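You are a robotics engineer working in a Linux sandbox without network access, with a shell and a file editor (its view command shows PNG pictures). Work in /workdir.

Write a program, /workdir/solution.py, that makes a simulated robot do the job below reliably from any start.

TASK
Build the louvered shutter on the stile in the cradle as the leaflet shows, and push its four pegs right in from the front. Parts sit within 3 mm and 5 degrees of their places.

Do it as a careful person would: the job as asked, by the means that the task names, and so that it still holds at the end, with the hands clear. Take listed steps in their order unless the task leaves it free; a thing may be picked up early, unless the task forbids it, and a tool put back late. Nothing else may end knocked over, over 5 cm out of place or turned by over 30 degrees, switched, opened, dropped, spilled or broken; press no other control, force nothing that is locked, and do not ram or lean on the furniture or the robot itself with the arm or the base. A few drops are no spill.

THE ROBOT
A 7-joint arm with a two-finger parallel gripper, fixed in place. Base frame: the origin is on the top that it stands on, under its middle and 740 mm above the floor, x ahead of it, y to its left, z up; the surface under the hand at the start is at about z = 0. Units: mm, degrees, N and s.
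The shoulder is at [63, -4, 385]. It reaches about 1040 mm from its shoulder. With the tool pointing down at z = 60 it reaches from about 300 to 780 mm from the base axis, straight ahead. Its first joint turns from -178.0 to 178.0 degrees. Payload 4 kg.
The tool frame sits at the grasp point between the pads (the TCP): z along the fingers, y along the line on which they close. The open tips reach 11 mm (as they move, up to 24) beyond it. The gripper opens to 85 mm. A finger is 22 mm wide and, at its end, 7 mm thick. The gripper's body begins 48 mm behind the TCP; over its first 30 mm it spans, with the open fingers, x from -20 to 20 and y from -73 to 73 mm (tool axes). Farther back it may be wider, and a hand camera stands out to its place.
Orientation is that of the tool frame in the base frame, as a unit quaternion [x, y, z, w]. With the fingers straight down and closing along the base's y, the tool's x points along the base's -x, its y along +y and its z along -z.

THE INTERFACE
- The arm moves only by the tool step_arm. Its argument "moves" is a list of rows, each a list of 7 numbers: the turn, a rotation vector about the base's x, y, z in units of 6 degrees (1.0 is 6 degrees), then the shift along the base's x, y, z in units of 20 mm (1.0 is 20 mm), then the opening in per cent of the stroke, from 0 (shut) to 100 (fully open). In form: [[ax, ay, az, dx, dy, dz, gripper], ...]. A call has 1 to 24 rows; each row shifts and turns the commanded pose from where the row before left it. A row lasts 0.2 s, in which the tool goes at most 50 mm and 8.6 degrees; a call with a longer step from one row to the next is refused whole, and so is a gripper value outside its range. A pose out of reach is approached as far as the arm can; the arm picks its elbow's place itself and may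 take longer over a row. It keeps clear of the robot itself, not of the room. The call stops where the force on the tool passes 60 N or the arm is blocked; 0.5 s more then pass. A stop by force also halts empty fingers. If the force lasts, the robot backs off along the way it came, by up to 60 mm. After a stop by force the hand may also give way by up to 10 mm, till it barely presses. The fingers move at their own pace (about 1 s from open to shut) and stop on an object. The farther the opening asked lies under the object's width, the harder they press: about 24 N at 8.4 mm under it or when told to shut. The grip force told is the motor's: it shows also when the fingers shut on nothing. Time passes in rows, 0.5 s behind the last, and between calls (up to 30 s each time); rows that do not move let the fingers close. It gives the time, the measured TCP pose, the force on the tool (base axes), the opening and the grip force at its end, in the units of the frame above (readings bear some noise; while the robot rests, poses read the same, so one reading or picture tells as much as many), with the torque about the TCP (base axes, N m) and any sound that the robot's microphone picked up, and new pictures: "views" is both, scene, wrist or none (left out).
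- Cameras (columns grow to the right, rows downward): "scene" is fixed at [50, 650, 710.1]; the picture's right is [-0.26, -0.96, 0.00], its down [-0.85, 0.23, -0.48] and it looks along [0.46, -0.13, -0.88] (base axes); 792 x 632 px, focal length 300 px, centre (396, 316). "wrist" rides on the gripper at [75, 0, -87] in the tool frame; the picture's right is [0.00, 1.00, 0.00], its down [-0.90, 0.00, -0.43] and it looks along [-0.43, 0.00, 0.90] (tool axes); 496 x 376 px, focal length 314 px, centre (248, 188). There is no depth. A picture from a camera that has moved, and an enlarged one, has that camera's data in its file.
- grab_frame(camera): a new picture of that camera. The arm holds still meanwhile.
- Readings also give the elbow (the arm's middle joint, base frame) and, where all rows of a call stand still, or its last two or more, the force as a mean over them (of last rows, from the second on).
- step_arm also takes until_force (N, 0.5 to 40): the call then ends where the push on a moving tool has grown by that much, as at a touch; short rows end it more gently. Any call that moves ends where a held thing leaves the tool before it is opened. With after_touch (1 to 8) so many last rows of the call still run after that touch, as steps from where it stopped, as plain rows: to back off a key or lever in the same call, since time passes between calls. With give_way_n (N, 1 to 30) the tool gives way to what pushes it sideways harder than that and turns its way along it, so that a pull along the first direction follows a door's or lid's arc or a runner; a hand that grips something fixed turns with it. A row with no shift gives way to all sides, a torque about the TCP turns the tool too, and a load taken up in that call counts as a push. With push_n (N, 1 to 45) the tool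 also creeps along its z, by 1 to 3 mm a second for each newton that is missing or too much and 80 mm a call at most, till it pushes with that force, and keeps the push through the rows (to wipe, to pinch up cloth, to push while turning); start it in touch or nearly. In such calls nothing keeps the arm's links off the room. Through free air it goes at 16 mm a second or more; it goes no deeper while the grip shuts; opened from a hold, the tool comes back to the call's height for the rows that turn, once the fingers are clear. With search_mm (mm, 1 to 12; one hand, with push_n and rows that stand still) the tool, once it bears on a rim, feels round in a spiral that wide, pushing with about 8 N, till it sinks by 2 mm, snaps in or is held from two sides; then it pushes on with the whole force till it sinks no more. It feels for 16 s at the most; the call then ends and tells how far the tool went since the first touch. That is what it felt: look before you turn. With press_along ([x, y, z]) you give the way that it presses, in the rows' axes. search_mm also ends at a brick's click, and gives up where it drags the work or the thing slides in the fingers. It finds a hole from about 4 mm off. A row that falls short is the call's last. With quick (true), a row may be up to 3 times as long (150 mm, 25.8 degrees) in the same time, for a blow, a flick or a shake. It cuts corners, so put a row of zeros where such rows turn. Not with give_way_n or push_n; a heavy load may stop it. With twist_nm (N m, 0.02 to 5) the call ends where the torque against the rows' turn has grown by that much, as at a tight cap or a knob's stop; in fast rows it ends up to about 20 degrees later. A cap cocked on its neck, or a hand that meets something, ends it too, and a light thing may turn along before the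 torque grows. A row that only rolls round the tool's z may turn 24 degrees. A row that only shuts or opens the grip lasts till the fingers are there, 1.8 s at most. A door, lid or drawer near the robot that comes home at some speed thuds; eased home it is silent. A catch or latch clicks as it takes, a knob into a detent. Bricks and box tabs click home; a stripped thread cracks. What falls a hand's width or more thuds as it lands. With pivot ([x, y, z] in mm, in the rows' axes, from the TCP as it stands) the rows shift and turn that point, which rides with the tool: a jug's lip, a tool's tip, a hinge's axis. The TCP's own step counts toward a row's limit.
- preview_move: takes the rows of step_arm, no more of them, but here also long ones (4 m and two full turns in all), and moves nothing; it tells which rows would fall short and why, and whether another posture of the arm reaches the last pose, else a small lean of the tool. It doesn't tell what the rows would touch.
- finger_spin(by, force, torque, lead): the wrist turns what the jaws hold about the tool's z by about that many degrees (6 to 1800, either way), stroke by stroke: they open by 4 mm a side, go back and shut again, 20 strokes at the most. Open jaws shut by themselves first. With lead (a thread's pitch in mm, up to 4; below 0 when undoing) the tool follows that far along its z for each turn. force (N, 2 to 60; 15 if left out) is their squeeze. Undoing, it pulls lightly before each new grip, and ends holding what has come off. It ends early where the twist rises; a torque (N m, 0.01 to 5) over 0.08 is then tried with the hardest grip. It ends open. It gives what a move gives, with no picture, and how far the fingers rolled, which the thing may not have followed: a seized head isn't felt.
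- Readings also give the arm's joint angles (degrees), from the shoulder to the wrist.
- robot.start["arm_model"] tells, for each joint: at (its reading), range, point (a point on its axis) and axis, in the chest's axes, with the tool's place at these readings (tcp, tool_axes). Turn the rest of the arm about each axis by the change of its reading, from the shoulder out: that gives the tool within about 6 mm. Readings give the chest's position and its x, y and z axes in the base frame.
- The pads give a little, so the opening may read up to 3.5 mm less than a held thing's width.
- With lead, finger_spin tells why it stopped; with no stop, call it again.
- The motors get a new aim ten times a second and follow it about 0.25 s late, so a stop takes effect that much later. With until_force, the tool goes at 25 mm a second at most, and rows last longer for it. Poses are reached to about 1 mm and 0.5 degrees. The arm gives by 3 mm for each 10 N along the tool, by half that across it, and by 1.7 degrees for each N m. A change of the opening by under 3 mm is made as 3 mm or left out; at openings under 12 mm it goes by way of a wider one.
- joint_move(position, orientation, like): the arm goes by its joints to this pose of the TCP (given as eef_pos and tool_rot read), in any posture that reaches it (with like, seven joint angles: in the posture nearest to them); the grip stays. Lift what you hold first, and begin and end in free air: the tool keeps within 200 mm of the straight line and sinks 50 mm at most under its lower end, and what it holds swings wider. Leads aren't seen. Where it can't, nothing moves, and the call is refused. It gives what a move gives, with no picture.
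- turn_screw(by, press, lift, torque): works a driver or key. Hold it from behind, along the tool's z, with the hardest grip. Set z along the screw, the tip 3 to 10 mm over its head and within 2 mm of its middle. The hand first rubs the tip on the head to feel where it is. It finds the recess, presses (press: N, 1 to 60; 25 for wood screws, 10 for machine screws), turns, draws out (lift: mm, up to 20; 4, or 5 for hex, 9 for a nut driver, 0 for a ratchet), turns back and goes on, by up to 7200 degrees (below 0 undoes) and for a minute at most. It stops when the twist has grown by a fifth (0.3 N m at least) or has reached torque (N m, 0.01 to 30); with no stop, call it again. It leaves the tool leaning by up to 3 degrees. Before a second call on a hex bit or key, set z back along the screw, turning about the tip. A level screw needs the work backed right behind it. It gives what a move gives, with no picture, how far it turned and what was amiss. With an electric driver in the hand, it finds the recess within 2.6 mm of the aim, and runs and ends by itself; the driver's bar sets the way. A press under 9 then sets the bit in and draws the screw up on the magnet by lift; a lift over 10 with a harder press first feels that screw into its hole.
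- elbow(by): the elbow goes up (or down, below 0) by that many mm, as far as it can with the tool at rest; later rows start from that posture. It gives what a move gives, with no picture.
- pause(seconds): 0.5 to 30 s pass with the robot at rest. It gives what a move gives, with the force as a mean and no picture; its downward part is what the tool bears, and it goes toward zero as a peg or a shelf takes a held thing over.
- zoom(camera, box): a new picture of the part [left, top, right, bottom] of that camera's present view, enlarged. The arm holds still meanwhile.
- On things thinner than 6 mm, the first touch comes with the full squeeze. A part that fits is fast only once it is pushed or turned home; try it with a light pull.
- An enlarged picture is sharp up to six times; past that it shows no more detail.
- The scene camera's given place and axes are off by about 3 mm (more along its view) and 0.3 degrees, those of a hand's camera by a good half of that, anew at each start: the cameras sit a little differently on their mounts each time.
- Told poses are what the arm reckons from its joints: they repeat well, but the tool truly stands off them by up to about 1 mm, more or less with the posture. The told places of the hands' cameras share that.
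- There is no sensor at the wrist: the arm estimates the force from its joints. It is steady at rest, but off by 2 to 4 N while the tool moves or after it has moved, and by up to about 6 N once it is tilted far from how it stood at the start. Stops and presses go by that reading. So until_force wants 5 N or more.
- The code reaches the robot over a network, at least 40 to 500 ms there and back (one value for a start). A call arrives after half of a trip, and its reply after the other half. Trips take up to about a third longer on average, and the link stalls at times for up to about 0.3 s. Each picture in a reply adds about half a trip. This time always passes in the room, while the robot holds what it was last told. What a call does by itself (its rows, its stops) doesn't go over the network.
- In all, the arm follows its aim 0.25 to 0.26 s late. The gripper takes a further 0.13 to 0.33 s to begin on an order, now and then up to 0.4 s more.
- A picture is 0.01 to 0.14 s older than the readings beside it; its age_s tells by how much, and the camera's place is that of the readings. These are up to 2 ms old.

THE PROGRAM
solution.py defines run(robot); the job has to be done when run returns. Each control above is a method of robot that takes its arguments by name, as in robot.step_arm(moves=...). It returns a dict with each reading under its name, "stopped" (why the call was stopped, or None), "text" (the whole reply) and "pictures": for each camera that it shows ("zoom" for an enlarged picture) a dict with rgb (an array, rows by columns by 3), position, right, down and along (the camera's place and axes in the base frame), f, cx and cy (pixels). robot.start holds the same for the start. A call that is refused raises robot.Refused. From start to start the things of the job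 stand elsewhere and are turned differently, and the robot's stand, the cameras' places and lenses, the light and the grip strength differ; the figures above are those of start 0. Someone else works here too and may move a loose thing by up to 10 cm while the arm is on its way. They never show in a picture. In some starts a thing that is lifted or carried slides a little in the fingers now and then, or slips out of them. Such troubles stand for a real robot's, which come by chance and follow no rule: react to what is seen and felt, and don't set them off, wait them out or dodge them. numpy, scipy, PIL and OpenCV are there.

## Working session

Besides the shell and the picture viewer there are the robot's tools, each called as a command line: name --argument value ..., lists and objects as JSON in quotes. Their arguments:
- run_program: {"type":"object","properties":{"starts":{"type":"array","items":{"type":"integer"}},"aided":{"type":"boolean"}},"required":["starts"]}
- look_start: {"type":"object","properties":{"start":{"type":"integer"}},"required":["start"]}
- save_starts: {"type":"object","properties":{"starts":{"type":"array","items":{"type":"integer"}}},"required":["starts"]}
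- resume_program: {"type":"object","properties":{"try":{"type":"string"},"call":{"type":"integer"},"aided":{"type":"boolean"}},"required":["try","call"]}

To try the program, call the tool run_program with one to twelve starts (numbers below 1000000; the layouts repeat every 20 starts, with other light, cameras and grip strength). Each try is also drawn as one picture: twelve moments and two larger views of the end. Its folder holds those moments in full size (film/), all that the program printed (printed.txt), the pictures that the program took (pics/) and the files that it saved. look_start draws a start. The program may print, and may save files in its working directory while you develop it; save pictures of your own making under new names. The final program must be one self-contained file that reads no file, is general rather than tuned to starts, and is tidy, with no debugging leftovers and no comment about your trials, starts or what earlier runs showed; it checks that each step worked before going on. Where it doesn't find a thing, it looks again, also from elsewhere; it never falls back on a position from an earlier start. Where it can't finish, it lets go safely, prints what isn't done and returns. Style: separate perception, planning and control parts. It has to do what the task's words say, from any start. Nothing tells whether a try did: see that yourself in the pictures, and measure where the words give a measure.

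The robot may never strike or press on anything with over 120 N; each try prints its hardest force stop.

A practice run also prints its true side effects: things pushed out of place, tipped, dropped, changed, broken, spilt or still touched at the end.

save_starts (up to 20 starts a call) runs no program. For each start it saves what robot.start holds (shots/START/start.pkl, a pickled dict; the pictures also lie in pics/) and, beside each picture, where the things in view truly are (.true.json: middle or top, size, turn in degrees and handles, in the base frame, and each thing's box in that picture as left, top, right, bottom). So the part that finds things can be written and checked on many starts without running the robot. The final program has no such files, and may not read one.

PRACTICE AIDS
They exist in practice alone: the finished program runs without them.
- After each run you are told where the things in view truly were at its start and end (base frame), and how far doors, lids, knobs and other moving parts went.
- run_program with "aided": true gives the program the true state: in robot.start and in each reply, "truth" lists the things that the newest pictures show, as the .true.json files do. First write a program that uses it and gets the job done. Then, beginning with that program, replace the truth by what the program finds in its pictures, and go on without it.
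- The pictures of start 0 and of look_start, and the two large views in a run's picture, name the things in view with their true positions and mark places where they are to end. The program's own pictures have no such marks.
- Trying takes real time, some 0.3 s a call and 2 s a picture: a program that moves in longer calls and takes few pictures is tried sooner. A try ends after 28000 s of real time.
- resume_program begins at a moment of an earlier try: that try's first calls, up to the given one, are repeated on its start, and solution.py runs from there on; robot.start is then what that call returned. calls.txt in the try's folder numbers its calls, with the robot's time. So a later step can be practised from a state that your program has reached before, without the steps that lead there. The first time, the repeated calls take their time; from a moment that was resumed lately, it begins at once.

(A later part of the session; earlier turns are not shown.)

```bash
cd /workdir; cat src/l_grips.py
```

```text
class Grip:
    """A way to hold a part, as the tool's pose in the part's frame.

    The fingers close across the part, `along` its x, with their tips a `gap` above its underside.
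    The tool leans from straight down toward that x, and the camera is on that side unless
    `flipped`. A `skew` turns all this about the vertical, and the part follows as the fingers
    close. They come in wider than the part by the `slack`. The part lies with that `side` up.
    """

    def __init__(self, kind, along, lean, gap, flipped=False, skew=0.0, slack=14.0, cost=0.0, side=0):
        _, half_width, half_height = kind.half[[0, 2, 1]] if side % 2 else kind.half
        self.width, self.height, self.side, self.cost = 2 * half_width, 2 * half_height, side, cost
        self.opening = self.width / cos(skew) + 22 * abs(sin(skew)) + slack
        axes = leaning(EX, lean) * ([-1, -1, 1] if flipped else 1)
        pads = np.array([along, 0, gap - half_height + 11 * (cos(lean) + abs(sin(lean)))])
        closed = Pose(pads - (tip_reach(self.width) - 11) * axes[:, 2], axes)
        self.closed, self.pose = quarter_turns(side) @ closed, quarter_turns(side) @ closed.turned(skew * EZ, pads)


BOTH = (False, True)
RELEASE_SLACK = 5.0
COMB_OFFSET = UPPER_STILE.half[1] + SLAT.half[1] * sin(SLOT_ANGLE) + SLAT.half[2] * cos(SLOT_ANGLE)


def lengthwise_peg_grip(aside, lean, flipped):
    """A peg taken between the back of its head and its tip."""
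    grip = Grip(Kind("peg", 4, [0], centred(8, 23, 8), Outline(), None), aside, lean, 2.0, flipped, slack=12,
                cost=0.8 + abs(lean) / 40 + abs(aside) / 10)
    grip.pose = grip.closed = Pose(12 * EX, turn(90 * EZ)) @ grip.pose
    return grip


def rolled_slat_grip(along, gap, slack, roll, flipped):
    """A slat that lies with one long edge raised, taken with the fingers upright."""
    grip = Grip(SLAT, along, 0, gap, flipped, slack=slack, cost=3 + (gap - slack) / 10)
    grip.pose = grip.closed = Pose(axes=turn(roll * EX)) @ grip.pose
    return grip


# Grips by which a part is only carried to a better place.
CARRYING_GRIPS = {
    RAIL: [Grip(RAIL, along, lean, 4.0, skew=skew, cost=abs(skew) / 10 + abs(along) / 80 + abs(lean) / 60)
           for along, lean in ((0, 0), (0, -25), (0, 25), (-20, 45), (-45, 62)) for skew in (0, 14, -14, 28, -28)],
    SLAT: [Grip(SLAT, along, lean, gap, flipped, slack=8, cost=(gap + 5) / 8 + abs(along) / 200 + abs(lean) / 20)
           for along in (-33, -43, -53, -63) for lean in (0, 20, -20) for gap in (-5, 1.3) for flipped in BOTH],
    PEG: [Grip(PEG, along, lean, 2.0, flipped, slack=12, cost=abs(lean) / 40 + abs(along) / 10)
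          for along in (0, 6, 11, -6) for lean in (0, 15, -15, 30, -30) for flipped in BOTH]
    + [lengthwise_peg_grip(aside, lean, flipped)
       for aside in (0, 5, -5) for lean in (0, 15, -15, 30, -30) for flipped in BOTH],
    UPPER_STILE: [Grip(UPPER_STILE, 0, lean, 8.0, skew=skew, cost=abs(skew) / 10)
                  for lean in (0, 28, -28, 45) for skew in (0, 20, -20)],
}

AWKWARD_GRIPS = {
    RAIL: [Grip(RAIL, along, lean, gap, flipped, cost=1 + gap / 20 + abs(lean) / 60)
           for along in (0, -35) for lean in (0, 25, -25, 50, -50) for gap in (4, 14) for flipped in BOTH],
    SLAT: [Grip(SLAT, along, lean, gap, flipped, slack=8, cost=1 + (gap + 5) / 16 + abs(lean) / 60)
           for along in (0, -20, -40, -60) for lean in (0, 25, -25, 50, -50) for gap in (-3, 1.3) for flipped in BOTH]
    + [rolled_slat_grip(along, gap, slack, roll, flipped) for along in range(-60, 1, 15)
       for gap, slack in ((-5, 8), (-2.5, 8), (-2.5, 3.6)) for roll in (14, -14) for flipped in BOTH]
    + [Grip(SLAT, along, 0, 1.8, slack=3.6, cost=2) for along in range(-60, 1, 15)],
    PEG: [Grip(PEG, along, lean, gap, flipped, slack=8, cost=1 + gap / 10 + abs(lean) / 40)
          for along in (0, 8, -8) for lean in (0, 25, -25, 45, -45) for gap in (2, 8) for flipped in BOTH],
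    UPPER_STILE: [Grip(UPPER_STILE, along, lean, 20.0, flipped, cost=1 + abs(along) / 20)
                  for along in (0, -20) for lean in (0, 28, -28, 50, -50) for flipped in BOTH],
}

# The few of all these that tell whether a place on the table is a good one.
PLAIN_GRIPS = {RAIL: CARRYING_GRIPS[RAIL][:15:5], UPPER_STILE: CARRYING_GRIPS[UPPER_STILE][::3],
               SLAT: CARRYING_GRIPS[SLAT][26:36:4] + AWKWARD_GRIPS[SLAT][-5::2],
               PEG: CARRYING_GRIPS[PEG][:6:2] + CARRYING_GRIPS[PEG][40:46:2]}

# Shallow grips by which a part that lies on the wrong side is tipped onto the next.
TURNING_GRIPS = {
    kind: [Grip(kind, 0, lean, 2 * kind.half[2 - side % 2] - 10, side=side, cost=abs(lean) / 30)
           for side in (1, 2, 3) for lean in (0, 25, -25, 45, -45)] for kind in CARRYING_GRIPS}

# Grips by which a part can be put in its seat, with the camera looking at its leading end.
RAIL_GRIPS = [Grip(RAIL, along, lean, 4.0, cost=abs(lean - 55) / 40)
              for along, lean in ((-35, 55), (-10, 45), (-35, 65), (5, 35))]
SLAT_GRIPS = [Grip(SLAT, along, 65, gap, slack=12, cost=cost)
              for along, gap, cost in ((-53, -6.6, 0), (-69, -6.6, 1.5), (-69, -9.6, 1.6), (-70, -12.6, 1.7))]
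STILE_GRIPS = [Grip(UPPER_STILE, 0, lean, 12.0, cost=abs(lean) / 40) for lean in (0, 15, -15, 28, -28)]
PEG_GRIPS = [Grip(PEG, 5.5 - 11 * (cos(lean) + sin(lean)), lean, 2.0, True, slack=12, cost=lean / 60)
             for lean in (10, 20, 25, 30)]


def standing(stile, x, height, facing):
    """The pose of a part that stands on the stile, x down, with its upper face toward a bearing."""
    return stile @ Pose([x, 0, height], axes_from(heading(facing), heading(facing + 90)))


def rail_seats(stile, mortise):
    return [standing(stile, MORTISE_X[mortise], 18 + RAIL.half[0], facing) for facing in (-90, 90)]


def slat_seat(stile, slot):
    return standing(stile, SLOT_X[slot], 18 - SLOT_DEPTH + SLAT.half[0], SLOT_ANGLE - 90)


def stile_seats(stile):
    seat = stile.shifted((36 + 2 * RAIL.half[0]) * EZ)
    return [seat, seat.reversed()]


PEG_HOLES = list(itertools.product((LOWER_STILE, UPPER_STILE), range(2)))


def peg_seat(stile, mortise):
    """A peg's pose when it is right in a hole of this stile."""
    height = (PEG_HOLE_DEPTH - 18) * (1 if stile.kind is UPPER_STILE else -1)
    return stile.pose @ Pose([MORTISE_X[mortise], -15 - PEG.half[0], height], turn(90 * EZ))


class Pick:
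    """A part, the stance of it that a grip refers to, and that grip.

    At `hover` the hand waits and looks, above anything that may lie on the table.
    """

    def __init__(self, part, stance, grip, cost):
        self.part, self.stance, self.grip, self.cost = part, stance, grip, cost
        self.tool = stance @ grip.pose
        lowest = self.tool(hand_skin(round(grip.opening)))[:, 2].min()
        up = EZ - self.tool.y * self.tool.y[2]
        self.hover = self.tool.shifted(max(35.0, 52.0 - lowest) * up / max(up[2], 0.3))


class Handling:
    """Chooses parts, grips, and places to lay a part down so as to grip it anew."""

    LEAST_ROOM = 0.7

    def __init__(self, planner):
        self.planner, self.world, self.kinematics = planner, planner.world, planner.kinematics
        self.failures = []

    def penalty(self, tool):
        """The added cost of a tool pose at which taking or touching a part has failed before."""
        marks = 25 * np.eye(3)
        count = sum(np.abs(failure(marks) - tool(marks)).max() < 8 for failure in self.failures)
        return count ** 2 if count < 3 else np.inf

    def pick(self, part, stance, grip, obstacles):
        """The pick with its cost, which is infinite if it can't be made."""
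        pick = Pick(part, stance, grip, np.inf)
        if pick.tool.z[2] > -0.2 or abs(pick.tool.y[2]) > 0.7:
            return pick
        joints, cost = self.kinematics.posture(pick.tool)
        if joints is None or self.planner.link_clearance(joints, obstacles) < 15:
            return pick
        room = min(self.planner.hand_clearance(pick.tool, gap, obstacles) for gap in (grip.opening, grip.width))
        if room > self.LEAST_ROOM:
            pick.cost = (max(cost, self.planner.cost(pick.hover, grip.opening, obstacles, 5.0))
                         + grip.cost + 1 / room + self.penalty(pick.tool))
        return pick

    def picks(self, parts, grips, without=()):
        """All ways to take one of these parts by one of these grips, easiest first."""
        picks = []
        for part in parts:
            obstacles = self.world.solid(part, *without)
            picks += [self.pick(part, stance, grip, obstacles) for stance in part.stances() for grip in grips]
        return sorted((pick for pick in picks if np.isfinite(pick.cost)), key=lambda pick: pick.cost)

    def way_out(self, pick, held):
        """The tool's poses for lifting a gripped part, which is first drawn out from under the stand's plate."""
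        obstacles, low = self.world.solid(pick.part), pick.tool.shifted(10 * EZ)
        points, width = pick.tool(held.pose(held.kind.skin)), pick.grip.width
        for length, angle in itertools.product(range(0, 141, 10), range(0, 360, 15)):
            shift = length * heading(angle)
            if UNDER_STAND.distance(points * [1, 1, 0] + shift).min() > 18 and (not length or all(
                    np.isfinite(self.planner.cost(low.shifted(share * shift), width, obstacles, 1.0, held=held))
                    for share in (0.25, 0.5, 0.75, 1))):
                return [low, low.shifted(shift)][:length] + [pick.hover.shifted(10 * EZ + shift)]
        return [pick.hover.shifted(10 * EZ)]

    def seat_cost(self, tool, opening, stops):
        """How awkward the tool's pose at a seat is, or the worst of its `stops(tool)` on the way there."""
        obstacles = self.world.solid()
        return max(self.planner.cost(pose, opening, obstacles, 2.0) for pose in (tool, *stops(tool)))

    def usable(self, grips, seats, stops):
        """Those grips by which a part can be put in one of its seats, easiest first."""
        costs = [grip.cost + min(self.seat_cost(seat @ grip.pose, grip.opening, stops) for seat in seats)
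                 for grip in grips]
        if not np.isfinite(min(costs)):
            raise Setback("its place is out of reach")
        return [grips[i] for i in np.argsort(costs) if costs[i] < min(costs) + 1.5]

    def waiting_place(self, tool):
        """The tool's pose moved out in front of the shutter, as far as a drooping part needs and the arm allows."""
        poses = [tool.shifted(-gap * self.world.stile.y) for gap in (90, 75, 60, 45, 30)]
        return poses[np.argmin([self.kinematics.posture(pose)[1] + 0.6 * index for index, pose in enumerate(poses)])]

    def rail_sightings(self, tool):
        """Where the tool goes, from its pose at the upper stile's seat, for a look at each rail's top."""
        stile, sightings = self.world.stile, []
        tool = tool.shifted(42 * EZ - 50 * stile.y)
        lens = tool @ LENS
        seen = lens.p + lens.z * (stile_seats(stile)[0].p[2] - lens.p[2]) / lens.z[2]
        for x in MORTISE_X:
            way = (x - stile.local(seen)[0]) * stile.x
            tools = [tool.shifted(way - less * unit(way)) for less in (0, 20, 40, 60)]
            costs = [self.kinematics.posture(pose)[1] + 0.2 * index for index, pose in enumerate(tools)]
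            sightings.append(tools[np.argmin(costs)])
        return sightings

    def comb_slide(self):
        """The shift along the shutter that keeps the upper stile's end off the robot while it combs from behind."""
        stile = self.world.stile
        points = stile(UPPER_STILE.skin + 45 * EY) - self.kinematics.shoulder
        return max((shift * stile.x for shift in (0, 20, -20, 42, -42)),
                   key=lambda shift: min(100, np.linalg.norm((points + shift)[:, :2], axis=1).min()))

    def slat_release(self, stile, slot, grip_pose):
        """Where to let go of a slat, as deep and upright as the rails and its neighbours allow, and the cost."""
        seat = slat_seat(stile, slot)
        firm, yielding = (sum([part.solid for part in self.world.built if (part.kind is SLAT) == soft], Solid())
                          for soft in BOTH)
        choices = []
        for short, tilt in ((0, 0), (3, 0), (3, 1.5), (3, -1.5), (5, 2.5), (5, -2.5)):
            pose = seat.shifted(short * EZ).turned(tilt * seat.z, seat((SLAT.half[0] - 9) * EX))
            room, give = (self.planner.hand_clearance(pose @ grip_pose, SLAT.width + RELEASE_SLACK, solid)
                          for solid in (firm, yielding))
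            choices.append((0.3 * (short + abs(tilt)) + 1.5 * max(0, 3 - room) + 0.5 * max(0, 2 - give), pose))
        return min(choices, key=lambda choice: choice[0])

    def slat_grip(self, slot):
        return min(SLAT_GRIPS, key=lambda grip: grip.cost + self.slat_release(self.world.stile, slot, grip.pose)[0])

    def peg_release(self, seat, grip_pose):
        """How far short of its seat a peg has to be let go, so that the hand keeps off the shutter."""
        obstacles = self.world.solid()
        for short in (0, 3, 6, 9, 12):
            if self.planner.hand_clearance(seat.shifted(-short * seat.x) @ grip_pose, 21, obstacles) > 1:
                break
        return short

    def _easiest(self, tools, opening, margin, without):
        obstacles = self.world.solid(*without)
        costs = [self.planner.cost(tool, opening, obstacles, margin) for tool in tools]
        if not np.isfinite(min(costs)):
            raise Setback("the peg is out of reach")
        return tools[np.argmin(costs)]

    def poke(self, seat):
        """The shut hand's pose when the edge of its fingertips touches the back of a seated peg."""
        edge = Pose([11, 0, -tip_reach(0)])
        tools = [seat @ Pose([PEG.half[0] - PEG_HEAD, 0, 0], grip.pose.R) @ edge for grip in PEG_GRIPS]
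        return self._easiest(tools, 0, -1.0, ())

    def pinch(self, stile, mortise):
        """The hand's pose for pinching an upper peg and its stile together."""
        spot = stile.pose @ Pose([MORTISE_X[mortise], -PEG_HEAD / 2, 0])
        tools = [side @ Grip(UPPER_STILE, 0, lean, 6.0).pose
                 for side in (spot, spot.reversed()) for lean in (0, 15, -15, 28, -28, 38, -38, 48, -48)]
        return self._easiest(tools, 85, 2.0, ())

    def _is_covered(self, part):
        lifted = part.solid.at(Pose(4 * EZ))
        return any(lifted.distance(other.pose(other.kind.skin)).min() < -0.5
                   for other in self.world.loose if other.stray and other.pose.p[2] > part.pose.p[2])

    def next_parts(self, kind):
        """Groups of the uncovered parts of a kind: each stray by itself, then the others from the stage's end."""
        stage, parts = self.world.stage, self.world.all_of(kind)
        parts = [part for part in parts if not self._is_covered(part)] or parts
        parts.sort(key=lambda part: np.linalg.norm(part.pose.p - stage.pose.p) if stage else 0)
        strays = sorted((part for part in parts if part.stray), key=lambda part: -part.pose.p[2])
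        return list(filter(None, [[part] for part in strays] + [[part for part in parts if not part.stray]]))

    def rests(self, part):
        """Poses in which the part could be laid down: slats across the stage, others on the table."""
        stage = self.world.stage
        if part.kind is not SLAT or stage is None:
            return self.table_rests(part)
        top = stage.pose @ quarter_turns(stage.side) @ Pose(stage.kind.half[2 - stage.side % 2] * EZ)
        return [top @ Pose([x, 0, SLAT.half[2]], turn(angle * EZ))
                for x in (0, 50, -50, 100, -100, 150, -150) for angle in (90, -90)]

    def table_rests(self, part, floor=0.0):
        """Poses near the part's own in which it lies clear of all things, on the table or at a level above it."""
        obstacles = self.world.solid(part) + UNDER_STAND.grown(25)
        spots = np.array([self.kinematics.shoulder * [1, 1, 0] + reach * heading(angle) + floor * EZ
                          for reach in range(330, 721, 30) for angle in range(-90, 130, 4)])
        spots = spots[obstacles.distance(spots + 15 * EZ) > 14.9]
        footprint = np.unique(part.kind.solid.grown(4).skin(12.0) * [1, 1, 0], axis=0)
        rests = []
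        for spot in sorted(spots, key=lambda spot: np.linalg.norm(spot - part.pose.p)):
            nearby = obstacles.near(spot, 250)
            for angle in range(0, 360, 30):
                rest = Pose(spot, turn((bearing(self.kinematics.outward(spot)) + angle) * EZ))
                if (self.world.overhang(rest(footprint)).max() < max(0, part.kind.length / 2 - 110)
                        and nearby.distance(rest(footprint) + 8 * EZ).min() > 7.9):
                    rests.append(rest.shifted(part.kind.half[2] * EZ))
        return rests[:400:1 + len(rests[:400]) // 100]

    def lowest_release(self, part, grip, height):
        """A low tool pose, with a height free above it, that holds a part level over a place to leave it.

        That is one of its usual rests or else on top of flat things, but never behind the cradle.
        """
        obstacles, hold = self.world.solid(), quarter_turns(-grip.side) @ grip.closed
        for rests in self.rests(part), self.table_rests(part, 20):
            for lift, rest in itertools.product((0, 15, 30, 45), rests):
                x, y, _ = self.world.stile.local(rest.p)
                tool = rest.shifted((lift + grip.height / 2 - part.kind.half[2]) * EZ) @ hold
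                costs = (self.planner.cost(tool.shifted(up * EZ), grip.width + 8, obstacles, 2.0) for up in (0, height))
                if (y < 0 or abs(x) > 300) and all(cost < 5 for cost in costs):
                    return tool
        raise Setback(f"no place to lay the {part.kind.name} down")

    def best_rest(self, part, firsts, grips):
        """Of the first picks, the best to lay the part where one of the grips can take it, and that place."""
        obstacles = self.world.solid(part)
        onward = [min((self.pick(part, rest, grip, obstacles) for grip in grips), key=lambda pick: pick.cost)
                  for rest in self.rests(part)]
        onward = sorted((pick for pick in onward if np.isfinite(pick.cost)), key=lambda pick: pick.cost)[:8]
        choices = [(first.cost + second.cost + self.pick(part, rest, first.grip, obstacles).cost / 2, first, rest)
                   for first in firsts for second in onward for rest in Part(part.kind, second.stance).stances()]
        cost, first, rest = min(choices, key=lambda choice: choice[0], default=(np.inf, None, None))
        return (first, rest) if np.isfinite(cost) else None

    def transfer(self, parts, grips):
        """A pick and a place to lay the part from which it can be taken by one of the grips, or None."""
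        kind = parts[0].kind
        for choice, ways in ((parts[:3], CARRYING_GRIPS), (parts[3:], CARRYING_GRIPS), (parts, AWKWARD_GRIPS)):
            picks = sorted(self.picks(choice, ways[kind]), key=lambda pick: pick.cost + 0.5 * parts.index(pick.part))
            for part in dict.fromkeys(pick.part for pick in picks):
                plan = self.best_rest(part, [pick for pick in picks if pick.part is part][:6], grips)
                if plan:
                    return plan
        return None

    def way_to_take(self, groups, grips, limit):
        """The next pick from the groups of parts, and the place to lay the part if it has to be gripped anew.

        A pick by one of the grips that costs more than the limit is the last choice.
        """
        for parts in groups:
            picks = self.picks(parts, grips)
            plan = None if picks and picks[0].cost <= limit else self.transfer(parts, grips)
            if plan or picks:
                return plan or (picks[0], None)
        return None, None

    @staticmethod
    def _past_balance(kind, grip):
        """The pose of a part on its edge, as far past its balance as keeps the hand off the table."""
        balance, skin = np.degrees(np.arctan2(grip.width, grip.height)), hand_skin(round(grip.width + RELEASE_SLACK))
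        for beyond in (11, 8, 5, 3):
            tilt = (balance + beyond) * (1 if grip.side == 1 else -1)
            tilted = on_table(kind, Pose(axes=turn(tilt * EX)) @ quarter_turns(-grip.side))
            if (tilted @ grip.closed)(skin)[:, 2].min() > 2:
                break
        return tilted

    def turn_over(self, part):
        """A pick, a pose from which the part tips onto its next side, and the shift that lets it; or None."""
        picks = self.picks([part], TURNING_GRIPS[part.kind])[:4] if part.side else []
        obstacles, choices = self.world.solid(part), []
        for pick, rest in itertools.product(picks, self.table_rests(part) if picks else []):
            tilted = Pose(rest.p * [1, 1, 0], rest.R) @ self._past_balance(part.kind, pick.grip)
            tool = tilted @ pick.grip.closed
            away = -52 * np.sign(rest.y @ tool.z) * rest.y
            cost = max(self.planner.cost(tool.shifted(shift), pick.grip.width + RELEASE_SLACK, obstacles, 1.0)
                       for shift in (0 * EZ, 50 * EZ, away))
            choices.append((pick.cost + cost + np.linalg.norm(rest.p - part.pose.p) / 300, pick, tilted, away))
        cost, *plan = min(choices, key=lambda choice: choice[0], default=[np.inf])
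        return plan if np.isfinite(cost) else None

    def _touches(self, part, obstacles):
        """Poses in which the shut fingertips can press on top of a part, with their costs, easiest first.

        A peg is best pressed on or near its shank, since its head tends to roll.
        """
        tips = np.array([[x, y, tip_reach(0)] for x in (-11, 11) for y in (-7, 7)])
        across, choices = np.cross(EZ, unit(part.pose.x * [1, 1, 0])) * part.kind.half[1] / 2, []
        shank = [(part.pose(19 * EX), -3), (part.pose(4.5 * EX), -1)] if part.kind is PEG else []
        for spot, doubt in shank + [(part.pose.p + side * across, abs(side)) for side in (0, 1, -1)]:
            spot[2] = part.solid.top_under(spot[None], 300.0)[0]
            for yaw, lean, roll in itertools.product(range(-75, 76, 15), (0, 15, 28, 45, 62), (0, 90, -90)):
                axes = leaning(turn(yaw * EZ) @ self.kinematics.outward(spot), lean) @ turn(roll * EZ)
                heights = tips @ axes[2]
                tool = Pose(spot - axes @ tips[heights < heights.min() + 1].mean(axis=0), axes)
                if spot[2] > 1 and (lean < 30 or not roll) and (lean or not roll):
                    cost = max(self.planner.cost(tool.shifted(lift * EZ), 0, obstacles, 1.5) for lift in (0, 50))
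                    choices.append((cost + lean / 40 + abs(roll) / 200 + doubt + self.penalty(tool), tool))
        return sorted((choice for choice in choices if np.isfinite(choice[0])), key=lambda choice: choice[0])

    def _free_shifts(self, part, obstacles):
        """Level shifts that slide a part into nothing, shortest first."""
        points = part.pose(part.kind.skin)
        footprint = np.unique(points.round() * [1, 1, 0], axis=0) + (max(0, points[:, 2].min()) + 3) * EZ
        nearby, shifts = obstacles.near(part.pose.p, 550), []
        touching, brink = np.sum(nearby.distance(footprint) < 0), max(30, self.world.overhang(footprint).max() + 4)
        for way in (self.world.stile.R @ heading(angle) for angle in range(0, 360, 15)):
            for length in (5, 10, 16, 24, 34, 46, 60, 80, 100, 125, 150, 180, 210, 240, 270, 300):
                overlap = np.sum(nearby.distance(footprint + length * way) < 0)
                if overlap > 1.5 * touching + 2 or self.world.overhang(footprint + length * way).max() > brink:
                    break
                shifts += [] if overlap else [length * way]
        return sorted(shifts, key=np.linalg.norm)

    def drag(self, part):
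        """A pose of the fingertips on a part, and a shift that takes it to where it can be gripped, or None."""
        kind, obstacles = part.kind, self.world.solid(part)
        level = on_table(kind, Pose(part.pose.p, turn(bearing(part.pose.x) * EZ)) @ quarter_turns(-part.side))
        grips = TURNING_GRIPS[kind] if part.side else PLAIN_GRIPS[kind]
        touches, least, plan = self._touches(part, obstacles)[:40], np.inf, None
        for shift in self._free_shifts(part, obstacles) if touches else ():
            effort = np.linalg.norm(shift) / 150
            if effort + 1 > least:
                break
            moved = level.shifted(shift) if part.side else settled(kind, level.shifted(shift), obstacles)
            picks = self.picks([Part(kind, moved)], grips, [part])
            path = [*np.linspace(shift, 0 * shift, 5)[:-1], shift + 50 * EZ]
            for _, tool in touches if picks and picks[0].cost + effort < least else ():
                if all(np.isfinite(self.planner.cost(tool.shifted(step), 0, obstacles, 1.5)) for step in path):
                    least, plan = picks[0].cost + effort, (tool, shift)
                    break
        return plan
```

```bash
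cd /workdir; cat src/p_hand.py src/m_arm.py
```

```text
class Porter:
    """Picks parts up and lays them down."""

    def __init__(self, arm, handling, lookout):
        self.arm, self.handling, self.lookout, self.world = arm, handling, lookout, handling.world

    def fetch(self, kind, grips):
        """Gets a part of this kind into one of the grips, by way of a better place if need be."""
        laid = self.put_down(grips) if self.arm.held else None
        for _ in range(10):
            groups = [[laid]] if laid else self.handling.next_parts(kind)
            if not groups:
                raise Setback(f"no {kind.name} is to be seen")
            pick, rest = self.handling.way_to_take(groups, grips, np.inf if laid else 4.0)
            if pick is None:
                laid = None
                self.rearrange([parts[0] for parts in groups])
            elif self.take(pick):
                if rest is None:
                    return
                laid = self.lay(rest)
        raise Setback(f"the {kind.name} lies badly")

    def put_down(self, grips):
        """Lays the held part where one of the grips can take it and returns it; else puts it aside and looks for it."""
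        arm = self.arm
        if self.check_hold(arm.view()):
            part, grip = arm.carried, copy.copy(arm.grip)
            grip.pose = arm.held.pose.inverse()
            plan = self.handling.best_rest(part, [Pick(part, part.pose, grip, 0.0)], grips)
            if plan:
                return self.lay(plan[1])
        self.put_aside()
        self.lookout.survey()
        return None

    def put_aside(self):
        """Lets the held part go over the nearest free place, from as low as the hand gets.

        The hand comes down from high enough for a part that droops, which the table then turns back.
        """
        arm = self.arm
        height = 30 + 0.8 * np.linalg.norm(arm.held.pose(arm.held.kind.skin), axis=1).max()
        tool = self.handling.lowest_release(arm.carried, arm.grip, height)
        arm.travel(tool.shifted(height * EZ))
        arm.feel(tool)
        self.world.lose(arm.release(8))
        self.back_off(50)

    def rearrange(self, parts):
        """Turns over or drags one of these parts, which can't be taken as they lie, and finds it again."""
        for part in parts:
            if self.turn_over(part) or self.drag(part):
                self.world.lose(part)
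                if self.lookout.examine(part.kind, part.pose.p):
                    return
                raise Setback(f"the {part.kind.name} is not where it was left")
        self.world.lose(parts[0])
        raise Setback(f"no way to take the {parts[0].kind.name}")

    def turn_over(self, part):
        """Stands a part on its edge and whisks the fingers from under it. False if there is no way to."""
        arm, plan = self.arm, self.handling.turn_over(part)
        if plan is None:
            return False
        pick, tilted, away = plan
        if self.take(pick):
            self.lower(tilted.shifted(-3 * EZ))
            part.pose = arm.release(RELEASE_SLACK).pose
            arm.move(arm.aim.shifted(0.15 * away), step=3)
            arm.move(arm.aim.shifted(0.85 * away), step=45)
            arm.move(arm.aim.shifted(50 * EZ))
        return True

    def drag(self, part):
        """Draws a part over the table with the shut fingertips. False if there is no way to."""
        arm, plan = self.arm, self.handling.drag(part)
        if plan is None:
            return False
        touch, shift = plan
        self.handling.failures.append(touch)
        arm.travel(touch.shifted(50 * EZ), 0)
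        arm.move(touch.shifted(14 * EZ))
        arm.feel(touch.shifted(-min(10, part.pose.p[2]) * EZ))
        pressed = arm.aim.shifted(-2.5 * EZ)
        arm.move(pressed)
        arm.move(pressed.shifted(shift), step=3, until_force=20)
        part.pose = part.pose.shifted((arm.aim.p - pressed.p) * [1, 1, 0])
        arm.move(arm.aim.shifted(55 * EZ))
        return True

    def take(self, pick):
        """Looks at the part from just above, grips it and lifts it. False if it lies too differently for that."""
        arm, part, grip = self.arm, pick.part, pick.grip
        obstacles = self.world.solid(part)
        self.handling.failures.append(pick.tool)
        views = self.lookout.view_ends(part) if part.kind is UPPER_STILE else []
        reaches = (20.0, 10.0, 5.0, 3.0) if views else (6.0, 3.0, 1.5, 0.7)
        arm.travel(pick.hover, grip.opening)
        fit = fit_lying(views + [arm.view()], part.kind, pick.stance, obstacles, reaches)
        if fit.support < 0.55 or fit.end_support < 0.25:
            self.world.lose(part)
            raise Setback(f"the {part.kind.name} is not where it was")
        part.pose = fit.pose
        pick = self.handling.pick(part, fit.pose, grip, obstacles)
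        if not np.isfinite(pick.cost):
            return False
        if np.linalg.norm(pick.hover.p - arm.aim.p) > 3:
            arm.move(pick.hover)
        self.world.lose(part)
        if arm.feel(pick.tool) > 3:
            raise Setback(f"something is in the way of the fingers at the {part.kind.name}")
        if not grip.width - 5 < arm.set_opening(0) < grip.width + 4:
            arm.set_opening(grip.opening)
            raise Setback(f"the fingers missed the {part.kind.name}")
        arm.held = Part(part.kind, grip.closed.inverse().shifted(arm.pose.local(pick.tool.p) * [1, 0, 1]))
        arm.grip, arm.held_width = grip, arm.width
        self.handling.failures.pop()
        arm.move(*self.handling.way_out(pick, arm.held), step=15)
        return True

    def check_hold(self, view):
        """Finds how the part sits in the fingers now. False if the picture doesn't tell."""
        arm = self.arm
        fit = fit_held([view], arm.held, arm.pose, self.world.solid())
        if fit.support < 0.45 or arm.width < arm.grip.width - 6:
            return False
        arm.held.pose = arm.pose.inverse() @ fit.pose
        return True

    def lower(self, rest):
        """Brings the held part down to a pose; returns the height that it was lowered by."""
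        arm, stage = self.arm, self.world.stage
        height = max(35.0, 55.0 - rest(arm.held.kind.skin)[:, 2].min())
        arm.travel(arm.holding_at(rest.shifted(height * EZ)))
        view = arm.view()
        self.check_hold(view)
        if stage and stage.solid.distance(rest.p[None])[0] < 5:
            if fit_placed([view], stage, self.world.solid(stage) + arm.carried.solid).support < 0.4:
                self.world.lose(stage)
                raise Setback("the upper stile is not where it was")
        arm.move(arm.holding_at(rest.shifted(height * EZ)))
        arm.feel(arm.holding_at(rest.shifted(0.3 * EZ)))
        return height

    def lay(self, rest):
        """Lays the held part down, and returns it as it lies."""
        arm, height = self.arm, self.lower(rest)
        part = arm.release(8)
        part.pose = settled(part.kind, part.pose, self.world.solid())
        self.world.loose.append(part)
        self.back_off(height - 10)
        return part

    def back_off(self, rise):
        """Draws the open fingers off a part, and lifts them."""
        back = self.arm.aim.shifted(-22 * self.arm.aim.z)
        self.arm.move(back, back.shifted(rise * EZ))

# =============================================================================
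# Control
# =============================================================================


class Arm:
    """The robot, with a record of the pose and the opening last asked of it and of what it holds."""

    STROKE = 85.0

    def __init__(self, robot, planner):
        self.robot, self.planner = robot, planner
        self.reading = robot.start
        self.aim = self.pose
        self.opening = self.STROKE
        self.mount = Pose()
        self.held, self.grip, self.held_width = None, None, 0.0
        self.first_view = View(robot.start["pictures"]["wrist"])
        self.camera = self.pose.inverse() @ self.first_view.told

    @property
    def pose(self):
        return Pose(self.reading["eef_pos"], Rotation.from_quat(self.reading["tool_rot"]).as_matrix())

    @property
    def joints(self):
        return np.array(self.reading["joint angles"], float)

    @property
    def force(self):
        return np.array(self.reading["ft_force"], float)

    @property
    def width(self):
        return self.reading["width"]

    def _row(self, start, end):
        row = [*rotvec_of(end.R @ start.R.T) / 6, *(end.p - start.p) / 20, 100 * self.opening / self.STROKE]
        return [float(value) for value in row]

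    def _aim_after(self, stop, poses):
        """Where the robot's commanded pose is after a call through these poses."""
        if not stop:
            return poses[-1]
        row = re.search(r"row (\d+).*row's line", stop)
        if row is None:
            return self.pose
        start, end = poses[int(row[1]) - 1], poses[int(row[1])]
        line = end.p - start.p
        return start.toward(end, (self.pose.p - start.p) @ line / max(line @ line, 1e-6))

    def _note(self, reading, poses):
        """Takes in the reply to a move through the poses. False if the robot stopped on the way."""
        self.reading = reading
        self.aim = self._aim_after(reading["stopped"], poses)
        if self.held and (self.width < self.held_width - 6 or "left the tool" in (reading["stopped"] or "")):
            self._test_grip()
        return not reading["stopped"]

    def _test_grip(self):
        """Gives the fingers time to shut, which tells whether the part is gone, twisted, or held as before."""
        part, former = self.carried, self.held_width
        self.reading = self.robot.step_arm(moves=[self._row(self.aim, self.aim)] * 8)
        if self.width < 2.5:
            self.held = None
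            self.planner.world.lose(part)
            raise Setback(f"the {part.kind.name} slipped out of the fingers")
        if self.width < former - 6:
            self.held_width = self.width
            raise Setback(f"the {part.kind.name} has twisted in the fingers")

    def follow(self, poses, **options):
        """One row to each pose in turn. False if the robot stopped on the way."""
        for first in range(0, len(poses), 24):
            batch = [self.aim, *poses[first:first + 24]]
            rows = [self._row(*pair) for pair in zip(batch, batch[1:])]
            if not self._note(self.robot.step_arm(moves=rows, **options), batch):
                return False
        return True

    def move(self, *poses, step=30.0, spin=7.5, **options):
        """Along straight lines through the poses. False if the robot stopped on the way."""
        stops = [self.aim, *poses]
        return self.follow([pose for pair in zip(stops, stops[1:]) for pose in straight(*pair, step, spin)], **options)

    def steered(self, goal):
        """The pose to ask for in order to reach the goal, given how the arm now lags behind its aim."""
        pose = self.pose
        return Pose(goal.p + self.aim.p - pose.p, self.aim.R @ pose.R.T @ goal.R)

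    def _change_posture(self, pose, joints):
        """By the joints to a pose. False if the robot stopped on the way, None if it refused to go."""
        try:
            reading = self.robot.joint_move(position=pose.p.tolist(), like=joints.tolist(),
                                            orientation=Rotation.from_matrix(pose.R).as_quat().tolist())
        except self.robot.Refused:
            return None
        return self._note(reading, [self.aim, pose])

    def _swing(self, pose, joints):
        """Along the way of an even turn of all joints to a pose. False if the robot stopped on the way."""
        arrived = self._change_posture(pose, joints)
        if arrived is None:
            return self.move(*(step for step, _ in self.planner.kinematics.sweep(self.joints, joints)[:-1]), pose)
        return arrived

    def unwind(self):
        """Takes the arm to its easiest posture for the present pose, if its shoulder has got far from that."""
        joints = self.planner.kinematics.posture(self.aim)[0]
        if joints is not None and np.abs(joints - self.joints)[:3].max() > 80:
            self._change_posture(self.aim, joints)

    def travel(self, goal, opening=None):
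        """To the goal by a clear route, the fingers going to the opening meanwhile."""
        start, regrip = self.aim, opening is not None and abs(opening - self.opening) > 1
        gap = max(self.width, opening) if regrip else self.width
        (top, _), *stations = Trip(self.planner, start, self.joints, goal, gap, self.held).stations()
        self.opening = opening if regrip else self.opening
        arrived = (top is start or self.move(top, step=45)) and all(self._swing(*station) for station in stations)
        if arrived and (self.aim is not goal or (regrip and top is start)):
            arrived = self.move(goal, step=45)
        if arrived and np.linalg.norm(self.pose.p - goal.p) > 3:
            arrived = self.move(goal)
        if not arrived or np.linalg.norm(self.pose.p - goal.p) > 5:
            raise Setback("the arm fell short of its goal")

    def feel(self, goal, step=5.0, force=10.0):
        """Slowly in a straight line until something is in the way. Returns how far the tool fell short."""
        way, end = unit(goal.p - self.aim.p), goal.p + self.pose.p - self.aim.p
        for _ in range(4):
            start = self.pose
            if self.move(goal, step=step, until_force=force) or (self.pose.p - start.p) @ way < 0.7:
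                break
        return (end - self.pose.p) @ way

    def set_opening(self, opening):
        self.opening = opening
        self.follow([self.aim])
        return self.width

    def release(self, slack):
        """Opens the fingers a little, and returns the part that they held, at its present pose."""
        part, self.held = self.carried, None
        self.set_opening(max(self.held_width, self.grip.width) + slack)
        return part

    @property
    def carried(self):
        """The held part in the base frame."""
        return Part(self.held.kind, self.pose @ self.held.pose)

    def holding_at(self, pose):
        """The tool's pose when the held part is at this one."""
        return pose @ self.held.pose.inverse()

    def view(self, points=None):
        """A picture from the hand camera, enlarged round the points if there are any."""
        if points is None:
            picture = self.robot.grab_frame(camera="wrist")["pictures"]["wrist"]
        else:
            box = self.first_view.box_round(points, self.pose @ self.camera @ self.mount)
            picture = self.robot.zoom(camera="wrist", box=box)["pictures"]["zoom"]
        return View(picture, self.mount, hand_solid(self.width).at(self.pose))
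```

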